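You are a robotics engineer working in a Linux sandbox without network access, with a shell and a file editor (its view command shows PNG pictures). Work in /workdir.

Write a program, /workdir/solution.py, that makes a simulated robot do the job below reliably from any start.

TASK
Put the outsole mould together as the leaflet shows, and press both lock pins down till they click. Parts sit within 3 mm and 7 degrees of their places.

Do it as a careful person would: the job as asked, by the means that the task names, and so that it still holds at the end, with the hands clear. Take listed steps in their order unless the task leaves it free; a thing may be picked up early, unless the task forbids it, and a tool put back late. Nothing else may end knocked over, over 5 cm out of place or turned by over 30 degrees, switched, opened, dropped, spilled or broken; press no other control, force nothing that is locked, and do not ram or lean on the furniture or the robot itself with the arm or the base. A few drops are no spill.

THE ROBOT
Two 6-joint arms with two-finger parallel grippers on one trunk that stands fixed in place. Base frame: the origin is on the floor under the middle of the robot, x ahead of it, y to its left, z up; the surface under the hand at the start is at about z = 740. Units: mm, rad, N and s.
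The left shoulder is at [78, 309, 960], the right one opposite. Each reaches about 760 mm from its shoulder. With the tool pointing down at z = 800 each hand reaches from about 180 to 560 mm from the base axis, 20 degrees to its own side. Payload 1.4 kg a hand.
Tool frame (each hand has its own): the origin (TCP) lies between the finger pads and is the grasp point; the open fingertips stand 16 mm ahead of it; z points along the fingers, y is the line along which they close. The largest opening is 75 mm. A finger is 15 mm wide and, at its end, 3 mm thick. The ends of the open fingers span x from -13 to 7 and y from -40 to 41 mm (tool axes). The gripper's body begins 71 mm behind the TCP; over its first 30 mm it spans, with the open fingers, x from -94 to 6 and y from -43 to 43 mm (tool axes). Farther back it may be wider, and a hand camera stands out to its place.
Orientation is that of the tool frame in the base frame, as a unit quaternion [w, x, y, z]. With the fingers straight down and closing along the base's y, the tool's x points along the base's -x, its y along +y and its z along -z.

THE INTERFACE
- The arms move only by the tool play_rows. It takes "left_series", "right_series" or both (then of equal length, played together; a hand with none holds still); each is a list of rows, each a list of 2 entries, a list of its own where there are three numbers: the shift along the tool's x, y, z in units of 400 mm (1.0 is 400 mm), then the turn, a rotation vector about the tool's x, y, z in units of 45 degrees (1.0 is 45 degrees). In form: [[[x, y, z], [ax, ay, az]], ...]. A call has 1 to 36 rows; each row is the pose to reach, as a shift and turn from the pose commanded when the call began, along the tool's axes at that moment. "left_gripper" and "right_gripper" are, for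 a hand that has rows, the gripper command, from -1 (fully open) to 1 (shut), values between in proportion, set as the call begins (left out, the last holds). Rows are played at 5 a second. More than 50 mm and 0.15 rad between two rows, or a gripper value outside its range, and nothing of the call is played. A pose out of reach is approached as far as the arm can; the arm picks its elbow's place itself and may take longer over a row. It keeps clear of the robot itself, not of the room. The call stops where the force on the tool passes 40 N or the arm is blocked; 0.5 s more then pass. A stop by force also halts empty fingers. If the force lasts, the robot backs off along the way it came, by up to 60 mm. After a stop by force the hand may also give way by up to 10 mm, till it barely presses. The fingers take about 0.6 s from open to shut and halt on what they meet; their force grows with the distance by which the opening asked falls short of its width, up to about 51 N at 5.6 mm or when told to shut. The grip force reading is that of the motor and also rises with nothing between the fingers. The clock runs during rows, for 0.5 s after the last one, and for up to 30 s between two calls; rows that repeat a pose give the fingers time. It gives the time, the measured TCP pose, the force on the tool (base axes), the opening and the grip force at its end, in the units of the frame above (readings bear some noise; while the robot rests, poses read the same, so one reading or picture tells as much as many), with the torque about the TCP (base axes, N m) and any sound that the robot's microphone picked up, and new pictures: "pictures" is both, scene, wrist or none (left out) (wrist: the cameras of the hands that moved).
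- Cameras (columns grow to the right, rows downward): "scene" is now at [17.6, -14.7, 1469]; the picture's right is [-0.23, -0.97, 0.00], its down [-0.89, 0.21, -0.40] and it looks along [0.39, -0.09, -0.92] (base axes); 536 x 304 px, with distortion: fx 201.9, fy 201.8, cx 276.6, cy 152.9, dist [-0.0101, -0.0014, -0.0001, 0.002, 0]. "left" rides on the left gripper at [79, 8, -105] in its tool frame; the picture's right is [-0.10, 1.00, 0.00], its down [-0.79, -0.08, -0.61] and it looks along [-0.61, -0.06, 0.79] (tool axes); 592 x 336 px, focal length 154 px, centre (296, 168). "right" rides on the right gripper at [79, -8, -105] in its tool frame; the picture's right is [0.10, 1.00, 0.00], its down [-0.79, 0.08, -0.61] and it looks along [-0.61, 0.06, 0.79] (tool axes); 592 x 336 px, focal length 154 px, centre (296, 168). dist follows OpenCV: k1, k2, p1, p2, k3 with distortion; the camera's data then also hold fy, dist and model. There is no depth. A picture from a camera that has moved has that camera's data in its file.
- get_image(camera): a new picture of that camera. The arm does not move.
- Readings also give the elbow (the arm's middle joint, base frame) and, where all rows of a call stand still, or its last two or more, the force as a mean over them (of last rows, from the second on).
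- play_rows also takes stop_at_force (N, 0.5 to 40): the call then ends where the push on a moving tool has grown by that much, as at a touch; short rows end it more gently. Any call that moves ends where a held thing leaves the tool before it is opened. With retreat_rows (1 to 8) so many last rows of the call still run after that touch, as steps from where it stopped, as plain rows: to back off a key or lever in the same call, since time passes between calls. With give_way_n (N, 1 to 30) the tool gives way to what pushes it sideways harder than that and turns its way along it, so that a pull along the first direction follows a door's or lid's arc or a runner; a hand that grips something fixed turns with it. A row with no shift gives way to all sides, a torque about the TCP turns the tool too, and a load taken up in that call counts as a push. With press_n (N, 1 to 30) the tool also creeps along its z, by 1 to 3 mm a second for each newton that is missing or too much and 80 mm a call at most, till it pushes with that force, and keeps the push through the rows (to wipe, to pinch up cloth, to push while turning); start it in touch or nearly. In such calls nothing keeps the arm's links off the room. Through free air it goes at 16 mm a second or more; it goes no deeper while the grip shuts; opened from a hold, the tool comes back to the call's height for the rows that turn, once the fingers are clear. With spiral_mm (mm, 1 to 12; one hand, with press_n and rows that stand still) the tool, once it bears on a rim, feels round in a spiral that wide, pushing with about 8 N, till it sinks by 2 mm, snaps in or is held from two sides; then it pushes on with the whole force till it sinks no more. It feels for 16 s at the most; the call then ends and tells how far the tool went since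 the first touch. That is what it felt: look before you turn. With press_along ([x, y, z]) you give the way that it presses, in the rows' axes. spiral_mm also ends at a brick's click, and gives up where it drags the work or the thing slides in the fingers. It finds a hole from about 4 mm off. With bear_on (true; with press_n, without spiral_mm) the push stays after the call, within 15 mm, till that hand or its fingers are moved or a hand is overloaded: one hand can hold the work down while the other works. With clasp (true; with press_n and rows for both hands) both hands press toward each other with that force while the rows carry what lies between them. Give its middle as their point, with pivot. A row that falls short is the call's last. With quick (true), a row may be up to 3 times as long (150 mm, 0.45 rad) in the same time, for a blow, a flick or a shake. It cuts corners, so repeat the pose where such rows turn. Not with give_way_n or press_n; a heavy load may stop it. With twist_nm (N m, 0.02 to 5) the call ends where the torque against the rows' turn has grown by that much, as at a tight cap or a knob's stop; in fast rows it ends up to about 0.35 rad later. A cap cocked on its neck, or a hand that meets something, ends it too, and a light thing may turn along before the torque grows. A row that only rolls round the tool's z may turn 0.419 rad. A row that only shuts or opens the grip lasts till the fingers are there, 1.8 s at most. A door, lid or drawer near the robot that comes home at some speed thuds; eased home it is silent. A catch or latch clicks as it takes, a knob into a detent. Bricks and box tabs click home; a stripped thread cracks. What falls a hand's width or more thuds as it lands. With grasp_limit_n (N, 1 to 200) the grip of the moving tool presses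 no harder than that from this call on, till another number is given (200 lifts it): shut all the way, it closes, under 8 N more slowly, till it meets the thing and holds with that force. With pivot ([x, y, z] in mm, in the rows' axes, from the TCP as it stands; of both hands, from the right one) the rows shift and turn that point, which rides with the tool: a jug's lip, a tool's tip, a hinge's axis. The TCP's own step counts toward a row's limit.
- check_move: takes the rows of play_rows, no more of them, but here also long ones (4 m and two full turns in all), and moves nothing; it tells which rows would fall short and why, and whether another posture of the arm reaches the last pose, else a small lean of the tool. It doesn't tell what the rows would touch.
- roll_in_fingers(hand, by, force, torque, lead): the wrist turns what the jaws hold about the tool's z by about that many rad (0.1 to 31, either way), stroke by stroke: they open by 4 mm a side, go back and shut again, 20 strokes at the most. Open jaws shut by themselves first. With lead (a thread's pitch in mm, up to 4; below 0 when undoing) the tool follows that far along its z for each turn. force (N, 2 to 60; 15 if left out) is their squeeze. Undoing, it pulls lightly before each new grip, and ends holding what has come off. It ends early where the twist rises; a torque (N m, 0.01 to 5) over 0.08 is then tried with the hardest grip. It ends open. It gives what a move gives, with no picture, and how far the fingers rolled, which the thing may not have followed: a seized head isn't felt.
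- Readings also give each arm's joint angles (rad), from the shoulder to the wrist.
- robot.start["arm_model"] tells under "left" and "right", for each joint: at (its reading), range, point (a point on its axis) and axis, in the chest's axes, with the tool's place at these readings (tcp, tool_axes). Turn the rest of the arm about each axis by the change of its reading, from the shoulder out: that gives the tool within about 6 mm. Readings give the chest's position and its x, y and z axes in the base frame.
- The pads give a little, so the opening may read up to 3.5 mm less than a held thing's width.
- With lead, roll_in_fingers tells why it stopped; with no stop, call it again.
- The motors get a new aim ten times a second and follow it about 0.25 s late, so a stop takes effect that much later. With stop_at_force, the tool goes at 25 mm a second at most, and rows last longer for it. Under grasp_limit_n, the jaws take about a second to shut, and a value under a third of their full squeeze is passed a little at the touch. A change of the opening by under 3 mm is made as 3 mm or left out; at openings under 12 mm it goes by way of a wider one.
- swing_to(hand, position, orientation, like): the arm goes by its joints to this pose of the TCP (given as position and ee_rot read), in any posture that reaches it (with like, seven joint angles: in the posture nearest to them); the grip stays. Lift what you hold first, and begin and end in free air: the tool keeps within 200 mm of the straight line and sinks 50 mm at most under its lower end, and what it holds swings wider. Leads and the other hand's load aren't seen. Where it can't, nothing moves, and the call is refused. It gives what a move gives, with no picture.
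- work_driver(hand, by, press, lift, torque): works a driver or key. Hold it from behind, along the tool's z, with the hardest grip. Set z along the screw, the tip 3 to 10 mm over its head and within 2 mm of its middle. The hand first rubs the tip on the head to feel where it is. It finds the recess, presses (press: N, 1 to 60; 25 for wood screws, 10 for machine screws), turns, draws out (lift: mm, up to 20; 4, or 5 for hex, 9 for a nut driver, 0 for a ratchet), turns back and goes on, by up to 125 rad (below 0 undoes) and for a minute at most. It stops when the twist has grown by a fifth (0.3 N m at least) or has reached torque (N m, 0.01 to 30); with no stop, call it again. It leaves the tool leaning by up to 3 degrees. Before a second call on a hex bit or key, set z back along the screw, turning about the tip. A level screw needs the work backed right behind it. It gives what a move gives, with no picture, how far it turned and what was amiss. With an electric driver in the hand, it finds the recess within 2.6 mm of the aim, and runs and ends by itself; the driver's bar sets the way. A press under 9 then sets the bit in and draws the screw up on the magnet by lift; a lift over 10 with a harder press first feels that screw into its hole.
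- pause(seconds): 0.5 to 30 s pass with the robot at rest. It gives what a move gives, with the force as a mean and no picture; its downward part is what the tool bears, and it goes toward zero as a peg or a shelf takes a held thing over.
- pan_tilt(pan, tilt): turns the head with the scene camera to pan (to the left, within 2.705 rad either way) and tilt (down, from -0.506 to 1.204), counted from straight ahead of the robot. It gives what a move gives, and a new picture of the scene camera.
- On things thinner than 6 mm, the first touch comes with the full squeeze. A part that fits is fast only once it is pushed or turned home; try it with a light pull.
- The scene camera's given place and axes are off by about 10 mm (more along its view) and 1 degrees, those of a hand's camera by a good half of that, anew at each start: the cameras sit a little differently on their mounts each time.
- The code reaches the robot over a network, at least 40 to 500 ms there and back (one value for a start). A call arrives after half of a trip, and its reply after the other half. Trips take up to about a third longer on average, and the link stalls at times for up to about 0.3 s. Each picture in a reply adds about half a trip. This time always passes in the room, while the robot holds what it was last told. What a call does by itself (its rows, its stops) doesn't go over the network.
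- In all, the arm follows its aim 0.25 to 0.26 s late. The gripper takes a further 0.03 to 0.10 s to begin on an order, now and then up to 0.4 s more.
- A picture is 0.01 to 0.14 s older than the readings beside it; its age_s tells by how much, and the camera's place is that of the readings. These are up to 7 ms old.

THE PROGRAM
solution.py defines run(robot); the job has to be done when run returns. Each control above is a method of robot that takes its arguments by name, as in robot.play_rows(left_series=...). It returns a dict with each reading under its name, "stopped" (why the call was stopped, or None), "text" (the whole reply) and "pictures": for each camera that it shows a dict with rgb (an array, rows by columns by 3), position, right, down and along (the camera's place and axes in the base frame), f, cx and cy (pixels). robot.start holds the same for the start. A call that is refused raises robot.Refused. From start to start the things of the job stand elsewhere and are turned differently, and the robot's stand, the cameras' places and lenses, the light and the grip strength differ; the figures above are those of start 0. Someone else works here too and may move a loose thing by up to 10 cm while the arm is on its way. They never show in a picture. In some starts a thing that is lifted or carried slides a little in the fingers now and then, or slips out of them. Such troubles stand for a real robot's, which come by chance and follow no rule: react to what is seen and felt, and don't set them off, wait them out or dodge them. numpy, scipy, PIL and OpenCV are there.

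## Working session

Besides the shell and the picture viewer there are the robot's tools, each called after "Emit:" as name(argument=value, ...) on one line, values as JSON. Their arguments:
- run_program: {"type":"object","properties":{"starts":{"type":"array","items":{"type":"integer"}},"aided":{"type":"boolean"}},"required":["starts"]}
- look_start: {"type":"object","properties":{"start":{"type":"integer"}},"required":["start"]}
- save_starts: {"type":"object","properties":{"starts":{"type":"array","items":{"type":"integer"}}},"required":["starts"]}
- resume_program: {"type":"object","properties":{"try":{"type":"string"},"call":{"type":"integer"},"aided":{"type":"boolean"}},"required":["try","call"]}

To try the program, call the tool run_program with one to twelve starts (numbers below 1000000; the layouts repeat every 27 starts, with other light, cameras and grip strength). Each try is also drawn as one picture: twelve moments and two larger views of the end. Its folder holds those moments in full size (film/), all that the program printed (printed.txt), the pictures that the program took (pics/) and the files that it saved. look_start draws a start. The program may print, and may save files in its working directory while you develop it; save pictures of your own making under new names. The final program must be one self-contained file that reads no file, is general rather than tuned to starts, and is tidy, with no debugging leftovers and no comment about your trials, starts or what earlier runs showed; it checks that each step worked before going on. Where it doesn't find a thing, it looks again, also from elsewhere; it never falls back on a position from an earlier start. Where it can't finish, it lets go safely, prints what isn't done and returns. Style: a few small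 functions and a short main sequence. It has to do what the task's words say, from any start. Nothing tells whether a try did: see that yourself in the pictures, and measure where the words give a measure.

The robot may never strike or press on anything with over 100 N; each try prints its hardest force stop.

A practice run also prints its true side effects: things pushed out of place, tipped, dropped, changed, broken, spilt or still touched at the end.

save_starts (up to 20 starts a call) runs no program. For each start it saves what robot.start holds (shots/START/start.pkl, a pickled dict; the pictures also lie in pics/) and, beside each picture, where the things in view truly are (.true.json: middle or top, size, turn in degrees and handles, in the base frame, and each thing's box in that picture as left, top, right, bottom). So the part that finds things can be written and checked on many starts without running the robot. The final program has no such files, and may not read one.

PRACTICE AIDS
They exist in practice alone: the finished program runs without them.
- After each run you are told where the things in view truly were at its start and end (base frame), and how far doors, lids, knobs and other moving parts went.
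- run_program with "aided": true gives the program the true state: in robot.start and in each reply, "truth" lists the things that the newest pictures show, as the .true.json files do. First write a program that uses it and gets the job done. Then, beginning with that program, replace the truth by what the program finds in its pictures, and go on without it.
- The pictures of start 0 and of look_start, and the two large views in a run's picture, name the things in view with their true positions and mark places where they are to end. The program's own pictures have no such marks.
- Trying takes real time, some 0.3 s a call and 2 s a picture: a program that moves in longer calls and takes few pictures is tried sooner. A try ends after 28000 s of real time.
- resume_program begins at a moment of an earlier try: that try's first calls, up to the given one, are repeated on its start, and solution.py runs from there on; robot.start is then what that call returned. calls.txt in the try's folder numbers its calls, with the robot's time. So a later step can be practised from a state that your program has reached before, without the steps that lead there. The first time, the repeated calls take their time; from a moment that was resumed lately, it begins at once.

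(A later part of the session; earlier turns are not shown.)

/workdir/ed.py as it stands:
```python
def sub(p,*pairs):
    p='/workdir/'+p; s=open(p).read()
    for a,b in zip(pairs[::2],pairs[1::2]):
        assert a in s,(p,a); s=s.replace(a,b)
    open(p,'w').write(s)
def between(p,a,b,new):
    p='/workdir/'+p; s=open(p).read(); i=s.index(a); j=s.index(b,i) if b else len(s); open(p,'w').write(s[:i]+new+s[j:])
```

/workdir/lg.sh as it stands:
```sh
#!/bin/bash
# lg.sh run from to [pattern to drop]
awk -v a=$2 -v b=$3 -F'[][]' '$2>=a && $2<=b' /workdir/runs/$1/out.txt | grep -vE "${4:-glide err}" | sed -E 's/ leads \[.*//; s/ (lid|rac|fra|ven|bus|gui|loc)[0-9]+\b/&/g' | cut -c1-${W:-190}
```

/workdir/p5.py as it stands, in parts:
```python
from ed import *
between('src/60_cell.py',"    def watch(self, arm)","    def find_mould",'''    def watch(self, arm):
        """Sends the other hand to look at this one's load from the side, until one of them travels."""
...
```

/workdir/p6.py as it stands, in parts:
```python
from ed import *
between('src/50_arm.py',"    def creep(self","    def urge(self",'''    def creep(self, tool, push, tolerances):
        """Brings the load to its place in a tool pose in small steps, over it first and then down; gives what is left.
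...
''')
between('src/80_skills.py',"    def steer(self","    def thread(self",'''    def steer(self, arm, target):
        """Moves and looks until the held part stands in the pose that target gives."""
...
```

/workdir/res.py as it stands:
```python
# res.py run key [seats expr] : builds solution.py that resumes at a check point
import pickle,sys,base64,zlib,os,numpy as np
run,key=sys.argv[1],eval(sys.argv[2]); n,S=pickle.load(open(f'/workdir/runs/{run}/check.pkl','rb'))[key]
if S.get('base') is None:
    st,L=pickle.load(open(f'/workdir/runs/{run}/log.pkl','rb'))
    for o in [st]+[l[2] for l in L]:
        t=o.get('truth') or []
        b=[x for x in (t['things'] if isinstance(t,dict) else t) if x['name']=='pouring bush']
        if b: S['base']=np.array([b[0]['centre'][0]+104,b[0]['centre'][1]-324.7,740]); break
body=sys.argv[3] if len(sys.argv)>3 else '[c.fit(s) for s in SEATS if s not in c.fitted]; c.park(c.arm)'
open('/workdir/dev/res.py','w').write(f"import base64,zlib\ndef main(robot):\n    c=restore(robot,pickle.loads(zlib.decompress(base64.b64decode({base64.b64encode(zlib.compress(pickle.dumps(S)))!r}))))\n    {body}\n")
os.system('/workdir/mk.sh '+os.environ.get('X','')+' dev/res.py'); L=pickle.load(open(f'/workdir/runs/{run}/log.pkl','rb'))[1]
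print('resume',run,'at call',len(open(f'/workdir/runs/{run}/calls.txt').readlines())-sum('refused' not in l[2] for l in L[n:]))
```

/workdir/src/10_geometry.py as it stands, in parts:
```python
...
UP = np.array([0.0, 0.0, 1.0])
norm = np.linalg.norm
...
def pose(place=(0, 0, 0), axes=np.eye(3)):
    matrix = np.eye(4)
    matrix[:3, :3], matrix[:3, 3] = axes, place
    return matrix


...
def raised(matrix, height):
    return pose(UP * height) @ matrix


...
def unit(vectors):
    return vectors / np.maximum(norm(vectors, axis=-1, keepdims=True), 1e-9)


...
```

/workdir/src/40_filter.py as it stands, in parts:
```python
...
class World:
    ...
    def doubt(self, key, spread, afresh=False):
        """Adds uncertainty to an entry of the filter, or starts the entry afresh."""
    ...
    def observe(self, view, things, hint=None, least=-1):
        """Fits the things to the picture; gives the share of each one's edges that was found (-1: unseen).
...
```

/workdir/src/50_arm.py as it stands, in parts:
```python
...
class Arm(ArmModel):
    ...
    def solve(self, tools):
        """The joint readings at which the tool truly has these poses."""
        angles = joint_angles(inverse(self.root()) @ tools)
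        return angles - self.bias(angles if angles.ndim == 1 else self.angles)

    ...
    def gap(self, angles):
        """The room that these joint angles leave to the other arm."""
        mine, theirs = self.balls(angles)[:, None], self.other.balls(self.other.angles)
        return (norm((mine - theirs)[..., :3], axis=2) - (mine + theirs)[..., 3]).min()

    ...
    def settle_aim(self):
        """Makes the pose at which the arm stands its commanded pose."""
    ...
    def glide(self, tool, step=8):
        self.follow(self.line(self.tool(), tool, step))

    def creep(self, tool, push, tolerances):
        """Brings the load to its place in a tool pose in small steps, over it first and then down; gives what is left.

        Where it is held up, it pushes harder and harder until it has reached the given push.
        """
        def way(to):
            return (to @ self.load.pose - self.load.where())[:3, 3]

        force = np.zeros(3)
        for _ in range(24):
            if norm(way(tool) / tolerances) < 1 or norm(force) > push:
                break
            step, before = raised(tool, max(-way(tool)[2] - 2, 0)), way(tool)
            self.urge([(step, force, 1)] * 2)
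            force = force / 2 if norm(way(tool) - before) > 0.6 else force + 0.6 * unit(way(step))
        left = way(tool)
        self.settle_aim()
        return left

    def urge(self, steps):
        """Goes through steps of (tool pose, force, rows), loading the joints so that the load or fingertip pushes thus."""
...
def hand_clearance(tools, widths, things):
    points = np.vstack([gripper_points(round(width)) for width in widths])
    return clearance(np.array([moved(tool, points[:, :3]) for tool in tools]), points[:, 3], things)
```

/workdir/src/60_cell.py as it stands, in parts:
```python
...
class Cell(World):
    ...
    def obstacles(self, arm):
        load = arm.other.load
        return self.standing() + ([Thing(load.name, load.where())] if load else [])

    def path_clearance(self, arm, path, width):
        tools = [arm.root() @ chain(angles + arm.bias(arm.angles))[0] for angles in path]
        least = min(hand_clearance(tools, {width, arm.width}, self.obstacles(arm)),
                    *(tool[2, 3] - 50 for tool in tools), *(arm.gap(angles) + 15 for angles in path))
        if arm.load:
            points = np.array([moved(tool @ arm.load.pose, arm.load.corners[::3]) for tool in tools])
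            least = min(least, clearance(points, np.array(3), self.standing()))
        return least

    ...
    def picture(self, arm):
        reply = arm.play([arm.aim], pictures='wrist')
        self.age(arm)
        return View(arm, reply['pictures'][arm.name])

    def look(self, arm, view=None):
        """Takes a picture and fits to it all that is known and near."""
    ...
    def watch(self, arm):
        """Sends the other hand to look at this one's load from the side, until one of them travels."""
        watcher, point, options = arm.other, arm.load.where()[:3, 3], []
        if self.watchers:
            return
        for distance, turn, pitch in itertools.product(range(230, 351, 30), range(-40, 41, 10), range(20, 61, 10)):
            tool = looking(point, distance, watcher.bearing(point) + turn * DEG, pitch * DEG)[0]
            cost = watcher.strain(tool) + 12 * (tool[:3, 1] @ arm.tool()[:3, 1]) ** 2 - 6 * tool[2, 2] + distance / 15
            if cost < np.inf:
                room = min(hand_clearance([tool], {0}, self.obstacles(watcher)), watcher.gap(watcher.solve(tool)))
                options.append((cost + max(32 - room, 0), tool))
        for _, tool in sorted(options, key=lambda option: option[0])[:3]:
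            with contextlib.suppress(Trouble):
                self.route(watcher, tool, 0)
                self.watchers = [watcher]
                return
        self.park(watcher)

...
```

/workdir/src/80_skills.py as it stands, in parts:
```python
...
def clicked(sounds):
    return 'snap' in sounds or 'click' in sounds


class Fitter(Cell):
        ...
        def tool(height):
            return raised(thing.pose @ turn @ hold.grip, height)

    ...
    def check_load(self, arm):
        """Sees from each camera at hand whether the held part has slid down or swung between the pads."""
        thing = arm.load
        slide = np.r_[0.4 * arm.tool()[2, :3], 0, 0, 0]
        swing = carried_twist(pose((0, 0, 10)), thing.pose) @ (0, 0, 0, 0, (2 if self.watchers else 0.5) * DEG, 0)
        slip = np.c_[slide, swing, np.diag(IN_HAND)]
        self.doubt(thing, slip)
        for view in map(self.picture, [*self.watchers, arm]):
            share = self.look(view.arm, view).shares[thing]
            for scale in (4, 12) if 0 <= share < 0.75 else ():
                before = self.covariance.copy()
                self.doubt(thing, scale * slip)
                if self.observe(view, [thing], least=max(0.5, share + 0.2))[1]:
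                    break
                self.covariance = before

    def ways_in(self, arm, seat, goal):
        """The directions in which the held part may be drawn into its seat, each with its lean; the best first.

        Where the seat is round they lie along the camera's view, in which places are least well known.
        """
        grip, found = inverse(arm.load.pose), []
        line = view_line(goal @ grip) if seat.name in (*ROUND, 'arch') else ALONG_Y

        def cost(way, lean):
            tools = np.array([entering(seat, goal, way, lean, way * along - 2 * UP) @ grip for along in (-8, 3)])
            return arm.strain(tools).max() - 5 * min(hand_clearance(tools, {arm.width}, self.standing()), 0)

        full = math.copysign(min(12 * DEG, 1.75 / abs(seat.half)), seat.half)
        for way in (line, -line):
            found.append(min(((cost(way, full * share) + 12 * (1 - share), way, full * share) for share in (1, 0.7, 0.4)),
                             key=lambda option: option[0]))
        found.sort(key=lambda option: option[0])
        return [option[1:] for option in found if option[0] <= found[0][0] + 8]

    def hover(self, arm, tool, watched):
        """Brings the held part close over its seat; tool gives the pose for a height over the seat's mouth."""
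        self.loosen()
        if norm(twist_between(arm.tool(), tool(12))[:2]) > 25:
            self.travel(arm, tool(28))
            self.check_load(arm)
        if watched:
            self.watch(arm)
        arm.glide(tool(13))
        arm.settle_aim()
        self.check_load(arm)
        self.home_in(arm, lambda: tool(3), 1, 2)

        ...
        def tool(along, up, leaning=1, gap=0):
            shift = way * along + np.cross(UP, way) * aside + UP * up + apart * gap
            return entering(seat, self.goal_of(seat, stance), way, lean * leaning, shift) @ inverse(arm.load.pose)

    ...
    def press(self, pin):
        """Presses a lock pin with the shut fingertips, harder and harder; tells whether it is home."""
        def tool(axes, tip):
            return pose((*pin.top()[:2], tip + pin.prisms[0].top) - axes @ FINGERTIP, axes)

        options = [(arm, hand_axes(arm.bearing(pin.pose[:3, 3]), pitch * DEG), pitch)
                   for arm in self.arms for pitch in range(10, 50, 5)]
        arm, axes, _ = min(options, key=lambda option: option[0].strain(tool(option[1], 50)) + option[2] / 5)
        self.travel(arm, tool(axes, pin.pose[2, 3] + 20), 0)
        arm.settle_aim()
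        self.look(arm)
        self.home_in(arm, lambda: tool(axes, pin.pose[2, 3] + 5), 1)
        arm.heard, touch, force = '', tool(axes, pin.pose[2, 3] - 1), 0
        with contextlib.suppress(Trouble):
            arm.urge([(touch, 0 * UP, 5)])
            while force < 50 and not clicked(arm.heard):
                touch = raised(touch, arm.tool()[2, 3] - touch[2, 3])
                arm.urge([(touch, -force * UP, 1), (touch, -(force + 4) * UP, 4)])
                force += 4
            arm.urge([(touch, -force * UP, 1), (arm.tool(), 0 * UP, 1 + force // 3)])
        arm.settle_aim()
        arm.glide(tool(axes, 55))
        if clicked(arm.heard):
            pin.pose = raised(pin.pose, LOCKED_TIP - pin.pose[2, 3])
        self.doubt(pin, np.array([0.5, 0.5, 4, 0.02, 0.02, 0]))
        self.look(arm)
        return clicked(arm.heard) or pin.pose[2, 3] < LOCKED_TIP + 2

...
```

```bash
cd /workdir && W=420 ./lg.sh 057_start2 283 464 "look|glide err"
```

```text
[283] == slid [-1.2 -0.1 1.1] [-0.1 -1.5 0. ] lock pin [119.4 1.5 49.5] up [-0.8 -1.8] yaw 45.3 err [-1.3 -0.5 -0.5]
[285]  creep 1 [-0.1 -0. -0.6] lock pin [119.7 0.1 48.4] up [-0.1 -1. ] yaw 45.2 err [-1.7 -0.4 -0.6] V(58,1,60)t0y-150 G(94,-0,40)t1 L(121,-0,50)t3 
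[287] == steered lock pin [119. -0.6 48.3] up [0.5 -0.2] yaw 45.2 err [-2. -0.7 0.3] V(58,1,60)t0y-150 G(94,-0,40)t1 L(121,-0,49)t3 
[312]  creep 25 [-0.7 -1.3 5. ] lock pin [118.8 -1.2 39.5] up [0.3 -0.8] yaw 45.0 err [-1.3 -1.6 -0.5] V(58,-0,60)t0y-150 G(94,-0,40)t0 L(120,-0,41)t2 -0.6,0.6,48 -0.7,0.9,47 -0.7,1.0,46 -1.0,0.2,46F0.6 -1.0,0.2,46 -0.2,1.1,47F0.9 -0.6,0.5,46 -0.4,0.9,46 -0.4,0.9,46F0.8 -0.8,-2.3,44F1.4 -1.6,-2.3,40F0.7 -1.5,-1.8,40 -1.4,-1.8,40 -1.2,-2.0,40F0.7 -1.5,-1.8,40F1.3 -1.1,-1.7,40F1.9 -1.1,-1.7,40F2.5 -0.6,-1.2,40F3.1 -0.9
[312] == caught lock pin [118.8 -1.2 39.5] up [0.3 -0.8] yaw 45.0 err [-1.3 -1.6 -0.5] V(58,-0,60)t0y-150 G(94,-0,40)t0 L(120,-0,41)t2 
[313]  grip 26.6 moved [0. 0. 0.] w 26.8 T [110.4 -11.3 95.2]
[320] == seated True lock pin [118.7 -1.1 43.9] yaw 45.0 up [1.9 -2. ] true err [-0.6 -1.1 3.9] yaw 211 tilt 2
[320] ===== done lock pin [118.7 -1.1 43.9] yaw 45.0 up [1.9 -2. ] true err [-0.6 -1.1 3.9] yaw 211 tilt 2
[320] ===== 14 lock pin t 1642.3
[322]  recognise [-210. -162. 0.] lock pin@-179:0.72 lock pin@4:0.49 lock pin@-75:0.37 -> lock pin [-210. -216.5 10.1] yaw 90.0 up [0. 57.3] true err [-1.3 -0.5 0. ] yaw 181 tilt 90
[322] == plan lock pin [-211.5 -216.6 10.1] yaw -163.2 up [1.2 57.3] true err [-2.2 -0.6 0. ] yaw 181 tilt 90 | l c7.7 w20 p-35/56 y89/74 o32 tilt0.00 -> lock pin [-120. 1. 36.] 0.1s
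[331]  grip 0 moved [-0.2 -0.3 0.3] w 18.4 T [-210.5 -151.6 19.4]
[334] == thread
[336] == watch [(array([-2., -43., 150.]), 50, 264, 85, 60)]
[338] == slid [-3.7 -0.1 4.9] [-0.6 -6.2 0.3] lock pin [-117.4 2.8 76.2] up [-1.1 -6.3] yaw 75.0 err [-0.2 2.4 0. ]
[343]  creep 4 [-0.2 -0.2 -0.5] lock pin [-120. 0.4 62.9] up [0.2 -1. ] yaw 74.8 err [0.8 1.9 -0.1] G(-94,0,40)t0 V(-65,0,60)t0y-60 L(-121,-2,64)t5 -0.9,1.0,64 -1.5,-0.3,64 -0.2,-0.2,63
[345] == slid [3.8 0.1 -4.4] [-0. 5.4 -0.1] lock pin [-122.2 -5. 62.4] up [1.6 4.2] yaw 75.2 err [-0.6 -0.7 -0.7]
[347]  creep 1 [0.1 -0.2 1.3] lock pin [-119.2 -0.6 63.3] up [0.2 -0.5] yaw 74.7 err [-1.4 0.2 0.3] G(-94,0,40)t0 V(-65,0,60)t0y-60 L(-118,-1,64)t1 
[352]  creep 2 [0. -0.5 -0.2] lock pin [-119.7 0. 62.4] up [0. -0.8] yaw 74.8 err [-1. -1.4 -0.6] G(-94,0,40)t0 V(-65,0,60)t0y-60 L(-119,1,64)t0 0.0,-0.5,63
[354] == steered lock pin [-120. 0.7 62.8] up [-0.1 -1. ] yaw 74.8 err [-1.3 -0.8 -0.2] G(-94,0,40)t0 V(-65,0,60)t0y-60 L(-119,1,64)t0 
[360]  creep 6 [-0.4 -0.3 -0.5] lock pin [-120.2 -0.4 50.5] up [0.1 -0.8] yaw 74.9 err [-1.5 -0.7 -0.5] G(-94,0,40)t0 V(-65,0,60)t0y-60 L(-119,0,52)t0 0.1,0.3,60 -0.6,-1.2,56 -0.1,1.5,54 0.0,1.5,53 -0.4,-0.3,51
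[362]  creep 1 [-0.2 -0.1 -0.4] lock pin [-120.1 0.2 49.2] up [0. -1.] yaw 74.9 err [-1.4 -0.4 0.2] G(-94,0,40)t0 V(-65,0,60)t0y-60 L(-119,0,50)t0 
[364] == steered lock pin [-120. -0.1 49.1] up [-0.2 -1.1] yaw 74.9 err [-1.3 -0.7 0.1] G(-94,0,40)t0 V(-65,0,60)t0y-60 L(-119,0,50)t0 
[389]  creep 25 [0.5 0.4 5.5] lock pin [-118.8 1.4 40.8] up [-0.1 -1.4] yaw 74.7 err [-0.2 0.7 -0.2] G(-94,0,40)t0 V(-65,0,60)t0y-60 L(-119,0,42)t1 -0.3,-0.1,46 1.1,1.1,44 0.4,0.4,42 -0.0,-0.2,41 0.2,1.2,41 0.3,0.4,41 0.4,0.6,41 0.7,0.3,40F0.6 0.7,0.3,40 0.8,0.7,40F0.9 0.1,0.3,40 0.4,0.7,40 0.7,1.0,41 0.6,0.8,40F0.7 0.4,0.3,39F1.3 0.4,0.3,39F0.7 0.5,1.1,40F1.2 0.5,0.2,39F0.6 1.2,0.9,40 0.9,0.5,40 0.4,0.6,40F0.8 0.6,0
[389] == caught lock pin [-118.8 1.4 40.8] up [-0.1 -1.4] yaw 74.7 err [-0.2 0.7 -0.2] G(-94,0,40)t0 V(-65,0,60)t0y-60 L(-119,0,42)t1 
[390]  grip 26.4 moved [-0.3 -0.3 -0.3] w 26.4 T [-121.5 -8.3 105.9]
[397] == seated True lock pin [-119.4 -0. 42.8] yaw 74.5 up [0.7 -0.9] true err [-0.3 -0.5 1.8] yaw 242 tilt 1
[397] ===== done lock pin [-119.4 -0. 42.8] yaw 74.5 up [0.7 -0.9] true err [-0.3 -0.5 1.8] yaw 242 tilt 1
[397] ===== mend
[399] == seated True bush [-36.3 -1. 51.5] yaw 0.0 up [-0.2 0.2] true err [-0.7 -1. 1.5] yaw 14 tilt 0
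[401] == seated True vent [58.1 -0.7 51.2] yaw 0.1 up [0.1 -0.4] true err [-0.1 0.2 1.2] yaw -60 tilt 0
[403] == seated True vent [-66.1 -0.5 51.3] yaw 0.0 up [0.3 -0.9] true err [-1.3 -0.7 1.3] yaw 30 tilt 0
[403] == press lock pin [117.6 -1.2 42.7] yaw 44.9 up [2.2 -1.4] true err [-1.5 -1. 2.7] yaw 211 tilt 2
[412]  urge lag [1. 0.8 1.6] [0.1 -0.3 0.1] F [0.3 0.2 1.3] T [121.1 -2.1 120.6] V(58,-1,60)t0y-150 G(94,-0,40)t0 L(120,-1,41)t2 
[413]  urge lag [-2. -5.8 -2.7] [-1.3 0.6 -0. ] F [3.5 4.2 5. ] T [118.1 -8.7 117.9] V(58,-1,60)t0y-150 G(94,-1,40)t1 L(118,-4,40)t7 
[414]  urge lag [-1.4 -3.6 -6.5] [-0.9 0.4 -0.2] F [-3.9 -4.6 7.4] T [118.7 -6.5 111.4] V(58,-1,60)t0y-150 G(94,-1,40)t1 L(119,-2,35)t5 
[415]  urge lag [-0.5 -3.1 -2.4] [-0.8 -0. -0.1] F [1.6 2. 12.3] T [119.6 -6. 109. ] V(58,-1,60)t0y-150 G(94,-0,40)t1 L(119,-1,33)t2 
[416]  urge lag [-2. -5.7 -11.7] [-1.7 0.5 0.1] F [-0.4 0.5 14.4] T [118.2 -8.6 97.4] V(58,-1,60)t0y-150 G(94,-0,40)t1 L(119,-1,23)t4 
[417] SOUND heard: snap
[417]  urge lag [-0.9 -4.8 -6.7] [-1.3 -0. 0.1] F [-1.4 -1.5 16.6] T [119.2 -7.7 90.7] V(58,-1,60)t0y-150 G(94,-0,40)t1 L(119,-0,16)t2 
[418]  urge lag [1.8 4.5 4.2] [1.2 -0.4 0.1] F [-0.4 0.3 3.2] T [121. -3.1 94.9] V(58,-1,60)t0y-150 G(94,-0,40)t1 L(119,-0,16)t1 
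[421] == pressed True lock pin [117.7 -0.9 15.4] yaw 44.8 up [1. -0.7] true err [-1. -1.2 0.4] yaw 212 tilt 1 V(58,-1,60)t0y-150 G(94,-0,40)t1 L(119,-0,16)t1 
[421] == press lock pin [-119.7 -0.4 42.4] yaw 74.2 up [1.2 0. ] true err [-0.4 -0.3 1.4] yaw 242 tilt 1
[430]  urge lag [1.1 -1.2 1.7] [-0.2 -0. -0.1] F [-0.4 -0.7 2.7] T [-116.8 2.1 119.8] G(-94,0,40)t0 V(-66,0,60)t0y-60 L(-118,1,42)t2 
[431]  urge lag [0.8 -0.6 -1.2] [-0.4 -0.1 -0.1] F [-0.5 -5.1 2.4] T [-117. 2.8 118.6] G(-94,0,40)t0 V(-66,0,60)t0y-60 L(-118,1,42)t2 
[432]  urge lag [1.1 -5.5 -1.7] [-1.3 -0.3 -0. ] F [0.2 0.6 5.2] T [-116.7 -2.1 116.9] G(-94,0,40)t0 V(-66,0,60)t0y-60 L(-118,-1,41)t3 
[433]  urge lag [0.4 -9.8 -4.7] [-2.4 -0.2 -0. ] F [-1. -2.7 11.9] T [-117.4 -6.4 112.2] G(-94,-1,40)t2 V(-66,-1,60)t0y-59 L(-119,-4,38)t8 
[434]  urge lag [1.6 -10.1 -1.7] [-2.4 -0.6 0. ] F [0.6 0.1 12.3] T [-116.2 -6.7 110.5] G(-94,-1,40)t2 V(-66,-1,60)t0y-59 L(-118,-3,37)t7 
[435]  urge lag [2.7 -10.2 -2.2] [-2.5 -1. -0. ] F [0.8 1.1 21.4] T [-115.1 -6.8 108.3] G(-94,-1,40)t2 V(-66,-1,60)t0y-60 L(-118,-3,36)t7 
[436]  urge lag [3.6 -11.6 -1.7] [-2.6 -1.3 -0.1] F [0.1 0.8 22.9] T [-114.2 -8.2 106.6] G(-94,-1,40)t2 V(-66,-1,60)t0y-60 L(-118,-3,36)t7 
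[437]  urge lag [4.6 -10.6 -2.3] [-3.1 -1.5 -0.1] F [0.4 2.2 28.1] T [-113.2 -7.2 104.3] G(-94,-1,40)t2 V(-65,-1,60)t0y-60 L(-117,-3,35)t7 
[438]  urge lag [5. -12.7 -4.9] [-3. -1.9 -0. ] F [0.3 3.8 29.2] T [-112.8 -9.3 99.4] G(-94,-1,40)t2 V(-65,-1,60)t0y-60 L(-117,-3,35)t7 
[439] STOPPED stopped in row 5 (left hand): the arm was blocked (hand on something outside); the commanded pose is now the measured one
[440] TROUBLE the left arm fell short: stopped in row 5 (left hand): the arm was blocked (hand on something outside); the commanded pose is now the measured one
[443] == pressed False lock pin [-119.9 -0.5 34. ] yaw 74.2 up [1.6 -1.4] true err [-1.4 -0.2 -0. ] yaw 242 tilt 2 G(-94,-1,40)t2 V(-65,-1,60)t0y-60 L(-118,-1,35)t2 
[443] == press lock pin [-119.9 -0.5 34. ] yaw 74.2 up [1.6 -1.4] true err [-1.4 -0.2 -0. ] yaw 242 tilt 2
[452]  urge lag [1. 0.5 3.1] [0.1 -0.1 -0.1] F [0.3 -0.9 2.6] T [-116.6 2.9 112.3] G(-94,-1,40)t2 V(-65,-1,60)t0y-60 L(-118,-1,35)t2 
[453]  urge lag [1.4 0.5 0. ] [0.1 -0.3 0.3] F [-0.1 1.3 5.2] T [-116.2 2.8 112.3] G(-94,-1,40)t2 V(-65,-1,60)t0y-60 L(-118,-1,35)t2 
[454]  urge lag [1.2 -0.8 -1.3] [-0.2 -0.3 0.2] F [0.3 1.3 8.6] T [-116.3 1.6 111. ] G(-94,-1,40)t2 V(-65,-1,60)t0y-60 L(-119,-1,35)t2 
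[455]  urge lag [1.6 -2.6 -1.7] [-0.5 -0.4 0.2] F [0.4 0.8 11.9] T [-116. -0.2 109.3] G(-94,-1,40)t2 V(-65,-1,60)t0y-60 L(-118,-2,34)t4 
[456]  urge lag [2.4 -2.1 -1.5] [-0.8 -0.6 0.2] F [-0.2 -0.8 15.6] T [-115.2 0.2 107.8] G(-94,-1,40)t2 V(-65,-1,60)t0y-60 L(-118,-2,34)t4 
[457]  urge lag [3. -4.9 -1.3] [-0.9 -1. 0.1] F [0.5 -1.9 16.6] T [-114.6 -2.5 106.5] G(-94,-1,40)t2 V(-65,-1,60)t0y-60 L(-118,-2,33)t6 
[458]  urge lag [4.1 -5.1 -2.9] [-1.5 -1.3 0. ] F [0.3 -0.4 23. ] T [-113.5 -2.7 103.6] G(-94,-1,40)t2 V(-65,-1,60)t0y-60 L(-117,-2,32)t6 
[459]  urge lag [3.6 -5.4 -8.7] [-1.2 -1.5 0.1] F [-0.8 1.2 21.8] T [-114. -3.1 94.9] G(-94,0,40)t1 V(-65,-1,60)t0y-60 L(-118,-1,24)t5 
[460] SOUND heard: snap
[460]  urge lag [3.6 -4.9 -12.5] [-1.8 -1.2 0.1] F [-0.9 2.4 28.7] T [-113.9 -2.5 82.4] G(-94,0,40)t1 V(-65,-1,60)t0y-60 L(-118,0,16)t3 
[461]  urge lag [-0.5 4.9 9.1] [1.5 0.1 0. ] F [-1.4 -0.3 7.3] T [-114.5 2.4 91.6] G(-94,0,40)t1 V(-65,-1,60)t0y-60 L(-119,0,16)t2 
[464] == pressed True lock pin [-120. -0.6 14.8] yaw 74.2 up [0.8 -1. ] true err [-0.8 -1.1 -0.2] yaw 242 tilt 2 G(-94,0,40)t1 V(-65,-1,60)t0y-60 L(-119,0,16)t2 
[464] ===== mend
```

```bash
cd /workdir && python3 - <<'E'
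from ed import *
between('src/50_arm.py',"        force = np.zeros(3)\n        for _ in range(24):","        left = way(tool)\n",
'''        force, nearest = np.zeros(3), norm(way(tool) / tolerances)
        for _ in range(24):
            if norm(way(tool) / tolerances) < 1 or norm(force) > push:
                break
            step = raised(tool, max(-way(tool)[2] - 2, 0))
            self.urge([(step, force, 1)] * 2)
            if norm(way(tool) / tolerances) < nearest - 0.6 / min(tolerances):
                force, nearest = force / 2, norm(way(tool) / tolerances)
            else:
                force = force + push / 5.5 * unit(way(step))
''')
sub('src/60_cell.py',
'''        least = min(hand_clearance(tools, {width, arm.width}, self.obstacles(arm)),
                    *(tool[2, 3] - 50 for tool in tools), *(arm.gap(angles) + 15 for angles in path))
''','''        needed = min(15, arm.gap(arm.angles) - 5)
        least = min(hand_clearance(tools, {width, arm.width}, self.obstacles(arm)),
                    *(tool[2, 3] - 50 for tool in tools), *(arm.gap(angles) - needed for angles in path))
''',
"watcher.gap(watcher.solve(tool)))","watcher.gap(watcher.solve(tool)) - 10)")
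between('src/80_skills.py',"        for view in map(self.picture, [*self.watchers, arm]):","    def ways_in",
'''        view = self.picture((self.watchers or [arm])[0])
        share = self.look(view.arm, view).shares[thing]
        for scale in (4, 12) if 0 <= share < 0.75 else ():
            before = self.covariance.copy()
            self.doubt(thing, scale * slip)
            if self.observe(view, [thing], least=max(0.5, share + 0.2))[1]:
                break
            self.covariance = before
        if self.watchers:
            self.look(arm)

''')
between('src/80_skills.py',"        arm.heard, touch, force = ''","        arm.settle_aim()\n        arm.glide(tool(axes, 55))",
'''        arm.heard, touch, force = '', tool(axes, pin.pose[2, 3] - 1), np.zeros(3)
        with contextlib.suppress(Trouble):
            arm.urge([(touch, force, 5)])
            while force[2] > -50 and not clicked(arm.heard):
                drift = (arm.tool() - touch)[:3, 3]
                touch, before, force = raised(touch, drift[2]), force, force - 3 * UP - drift * (0.25, 0.25, 0)
                arm.urge([(touch, before, 1), (touch, force, 3)])
            arm.urge([(touch, force, 1), (arm.tool(), 0 * UP, 1 + int(norm(force) / 3))])
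''')
E
python3 res.py 057_start2 "('thread',13)" "a=c.arm; s=SEATS[13]; t=a.load; c.thread(a,s,pose(axes=rot_z(45*DEG))); c.release(a); c.is_seated(t,s); c.fitted[s]=t; c.fit(SEATS[14]); [c.lock(s) for s in LOCKS]; c.mend(); c.park(c.arm)"; cat dry.py
```

```text
resume 057_start2 at call 710
from core import *
import json,types
NAMES={'heel tread plate':'heel','arch tread plate':'arch','ball tread plate':'ball','toe tread plate':'toe','size stamp':'stamp','heel filler':'filler','mould frame':'frame','mould lid':'lid','guide pin':'guide pin','air vent':'vent','pouring bush':'bush','lock pin':'lock pin'}
class Fake:
    Refused=KeyError
    def __init__(s,st): s.start=st
def play(s,aims,width=None,**k):
    s.aim=np.array(aims[-1]); s.angles=np.array(getattr(s,'_goal',s.aim)); s.__dict__.pop('_goal',None)
    if width is not None: s.width=width or W[0]
    return {'text':'click','stopped':None}
def follow(s,path,width=None):
    c=C[0]; tools=[s.root()@chain(a+s.bias(s.angles))[0] for a in path]
    h=hand_clearance(tools,{s.width},c.standing())
    if h<-1.5: NOTES.append(f'hit{h:.0f}')
    Q[0]=min(Q[0],min(a[2] for a in path)); s._goal=path[-1]; play(s,path,width)
def urge(s,steps):
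    s._goal=s.nearest(steps[-1][0]); Q[0]=min(Q[0],s._goal[2]); return play(s,[s._goal])
Arm.play,Arm.follow,Arm.urge=play,follow,urge; Arm.settle_aim=lambda s:None
Cell.picture=lambda s,arm:types.SimpleNamespace(arm=arm)
def creep(s,tool,push,tol): s.angles=s.aim=s.nearest(tool); Q[0]=min(Q[0],s.angles[2]); return np.zeros(3)
Arm.creep=creep
_watch=Cell.watch
def watch(s,arm):
    _watch(s,arm)
    if not s.watchers: NOTES.append('NOWATCH')
Cell.watch=watch
_thread=Fitter.thread
def thread(s,arm,seat,stance): _thread(s,arm,seat,stance); arm.angles=arm.aim=arm.nearest(s.goal_of(seat,stance)@inverse(arm.load.pose))
Fitter.thread=thread
Cell.look=lambda s,arm,view=None:types.SimpleNamespace(shares=collections.defaultdict(lambda:1),camera=arm.tool()@arm.mount())
World.doubt=lambda s,key,*a,**k:s.slots.setdefault(key,0)
def hand_over(s,thing,arm):
    tool,where=(arm or thing.holder).tool(),thing.where(); (arm or thing.holder).load=thing if arm else None
    thing.holder,thing.pose=arm,inverse(tool)@where if arm else where
World.hand_over=hand_over
W=[0];C=[None];NOTES=[];Q=[0]
def pitch(T): return round(math.atan2(-T[2,0],-T[2,2])/DEG)
_plan=Fitter.plan
def plan(s,thing,seat):
    t0=time.time(); h=_plan(s,thing,seat)
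    if not h: NOTES.append(f'DRAG from {np.int32(thing.pose[:2,3])}'); return h
    end=h.seat; W[0]=h.width-1
    NOTES.append(f"{h.arm.name[0]}{pitch(h.start@h.grip)}/{pitch(h.goal@h.grip)}c{h.cost:.0f}"+('' if end is seat else '>'+('twin' if end else str(np.int32(h.goal[:2,3]))))+(f'({time.time()-t0:.0f}s)' if time.time()-t0>5 else '')+(f' o{h.opening:.0f}w{h.width:.0f}t{(h.start@h.grip)[2,1]:.1f}' if thing.name=='lock pin' else '')); return h
Fitter.plan=plan
_put=Fitter.put_down
def put(s,arm,where): _put(s,arm,where); arm.load.pose=inverse(arm.tool())@where
Fitter.put_down=put
_sink=Fitter.sink
def sink(s,arm,seat,goal): r=_sink(s,arm,seat,goal); arm.angles=arm.aim=arm.nearest(goal@inverse(arm.load.pose)); return r
Fitter.sink=sink
_ways=Fitter.ways_in
def ways(s,*a): r=_ways(s,*a); NOTES.append('L'+'/'.join(f'{abs(l)/DEG:.0f}' for w,l in r)) if len(r)<2 or abs(r[0][1])<min(12*DEG,1.75/abs(a[1].half))-.01 else 0; return r
Fitter.ways_in=ways
Fitter.locate=lambda s,seat:min(s.loose([seat.name]),key=lambda t:norm(t.pose[:2,3]-s.place_of(seat)[:2,3]))
_seated=Fitter.is_seated
Fitter.is_seated=lambda s,t,seat:_seated(s,t,seat) or True
def build(n):
    st=pickle.load(open(f'shots/{n}/start.pkl','rb')); T={}
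    for f in glob.glob(f'shots/{n}/pics/*.true.json'):
        for x in json.load(open(f))['things']: T[x['name'],tuple(x.get('centre',()))]=x
    T=list(T.values()); bush=[x for x in T if x['name']=='pouring bush']; 
    b=bush[0]['centre'] if bush else (lambda v:(v[0]+74,v[1]))(min(x['centre'] for x in T if x['name']=='air vent'))
    B=np.array([b[0]+104,b[1]-324.7,740]); c=Fitter(Fake(st)); C[0]=c; R=rot_z(90*DEG)
    for a in c.arms: a.errors['stand'][:2]=(R@-B)[:2]-(0,-520)
    rack=pose((-324.7,-49,0),R); c.add('rack',rack,0)
    for name,xs in RACK_SEATS.items():
        for x in xs: c.add(name,rack@pose((x,0,RACK_TOP-(20 if name=='guide pin' else 7))),0)
    for x in T:
        if x['name']=='mould leaflet': p=R@(x['centre']-B); c.add('leaflet',pose((p[0],p[1],0),rot_z((x.get('yaw',-90)+90)*DEG))@pose((0,-96,0),rot_x(75*DEG)),0)
        name=NAMES.get(x['name'])
        if name and name not in RACK_SEATS:
            p=R@(x['centre']-B); yaw=(x['yaw']+90)*DEG
            w=pose(axes=rot_z(yaw+(PINYAW if name=='lock pin' else 0)))@rests(name)[0]; t=Thing(name,w); m=moved(w,t.middle); c.add(name,pose((p[0]-m[0],p[1]-m[1],0))@w,0)
    if not c.named('leaflet'): c.add('leaflet',pose((0,200,0),rot_x(75*DEG)),0)
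    return c,B
PINYAW=-90*DEG
if __name__=='__main__':
  for n in sys.argv[2:]:
    c,B=build(n); line=[]; only=sys.argv[1]
    for seat in SEATS:
        NOTES.clear(); Q[0]=0
        if not c.loose([seat.name]):
            c.fitted[seat]=c.add(seat.name,c.place_of(seat),0); continue
        try:
            if only!='all' and seat.name not in only: raise Trouble('')
            for k in range(5):
                c.bring(seat)
                if seat in c.fitted: break
            else: raise Trouble('loop')
        except Trouble as e:
            if str(e): NOTES.append(f'**{e}**')
            t=c.arm.load or c.locate(seat); t.holder=c.arm.load=None; t.pose=c.place_of(seat); c.fitted[seat]=t; c.arm.angles=c.arm.aim=c.arm.rest
        if NOTES: line.append(f"{seat.name[:3]} {' '.join(NOTES)}"+(f' q{Q[0]:.1f}' if Q[0]<-.75 else ''))
    print(n,np.int32(B[:2]),' | '.join(line),flush=True)
```

Emit:
resume_program(try="057_start2", call=710, aided=true)

```text
start 2: the program ran to its end; ended at 2320 s after 290 calls; force stops 0; side effects: none; picture: runs/058_start2/film.png
truly, at the start (base frame, mm): heel tread plate middle [327.0, -238.0, 752.0], turned 88.0 degrees; arch tread plate middle [425.0, -214.0, 747.0], turned -75.0 degrees; ball tread plate middle [515.0, -224.0, 747.0], turned 112.0 degrees; toe tread plate middle [489.0, -101.0, 747.0], turned -133.0 degrees; size stamp middle [595.0, -74.0, 750.0], turned 149.0 degrees; heel filler middle [609.0, -196.0, 745.0], turned -7.0 degrees; mould frame middle [377.0, 0.0, 751.0], turned 79.0 degrees; mould lid middle [478.0, 348.0, 755.0], turned 1.0 degrees; guide pin middle [567.0, 435.0, 782.0], turned -90.0 degrees; air vent middle [353.0, 435.0, 776.0], turned -90.0 degrees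; air vent middle [319.0, 435.0, 776.0], turned -90.0 degrees; pouring bush middle [393.0, 435.0, 779.0], turned -90.0 degrees; lock pin middle [274.0, 246.0, 750.0], turned 136.0 degrees; lock pin middle [550.0, 280.0, 750.0], turned 58.0 degrees; mould leaflet middle [731.0, 49.0, 873.0], turned -90.0 degrees
truly, at the end (base frame, mm): toe tread plate middle [496.0, 51.0, 770.0], turned -88.0 degrees; mould frame middle [497.0, 110.0, 779.0], turned -90.0 degrees; mould lid middle [497.0, 110.0, 805.0], turned -90.0 degrees; guide pin middle [497.0, 204.0, 780.0], turned -124.0 degrees; air vent middle [542.0, 80.0, 778.0], turned -77.0 degrees; guide pin middle [497.0, 16.0, 780.0], turned -123.0 degrees; pouring bush middle [497.0, 146.0, 803.0], turned -76.0 degrees; lock pin middle [497.0, -9.0, 786.0], turned 121.0 degrees; lock pin middle [497.0, 229.0, 786.0], turned 153.0 degrees; mould leaflet middle [731.0, 49.0, 873.0], turned -90.0 degrees
truly, parts that move: shoe box lid flap turns from 90 (shut) to 0 (open) degrees: 0 at the start, 0 to 0 on the way, 0 at the end; shoe box right lid wing turns from 90 (shut) to 0 (open) degrees: 0 at the start, 0 to 0 on the way, 0 at the end; shoe box lid turns from 90 (shut) to 0 (open) degrees: 0 at the start, 0 to 0 on the way, 0 at the end; shoe box left lid wing turns from 90 (shut) to 0 (open) degrees: 0 at the start, 0 to 0 on the way, 0 at the end; shoe box right back ear turns from 90 (shut) to 0 (open) degrees: 0 at the start, 0 to 0 on the way, 0 at the end
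^^
  File "solution.py", line 1876, in fit
    raise Trouble(f'the {seat.name} is not in its place')
<run_path>.Trouble: the vent is not in its place
```

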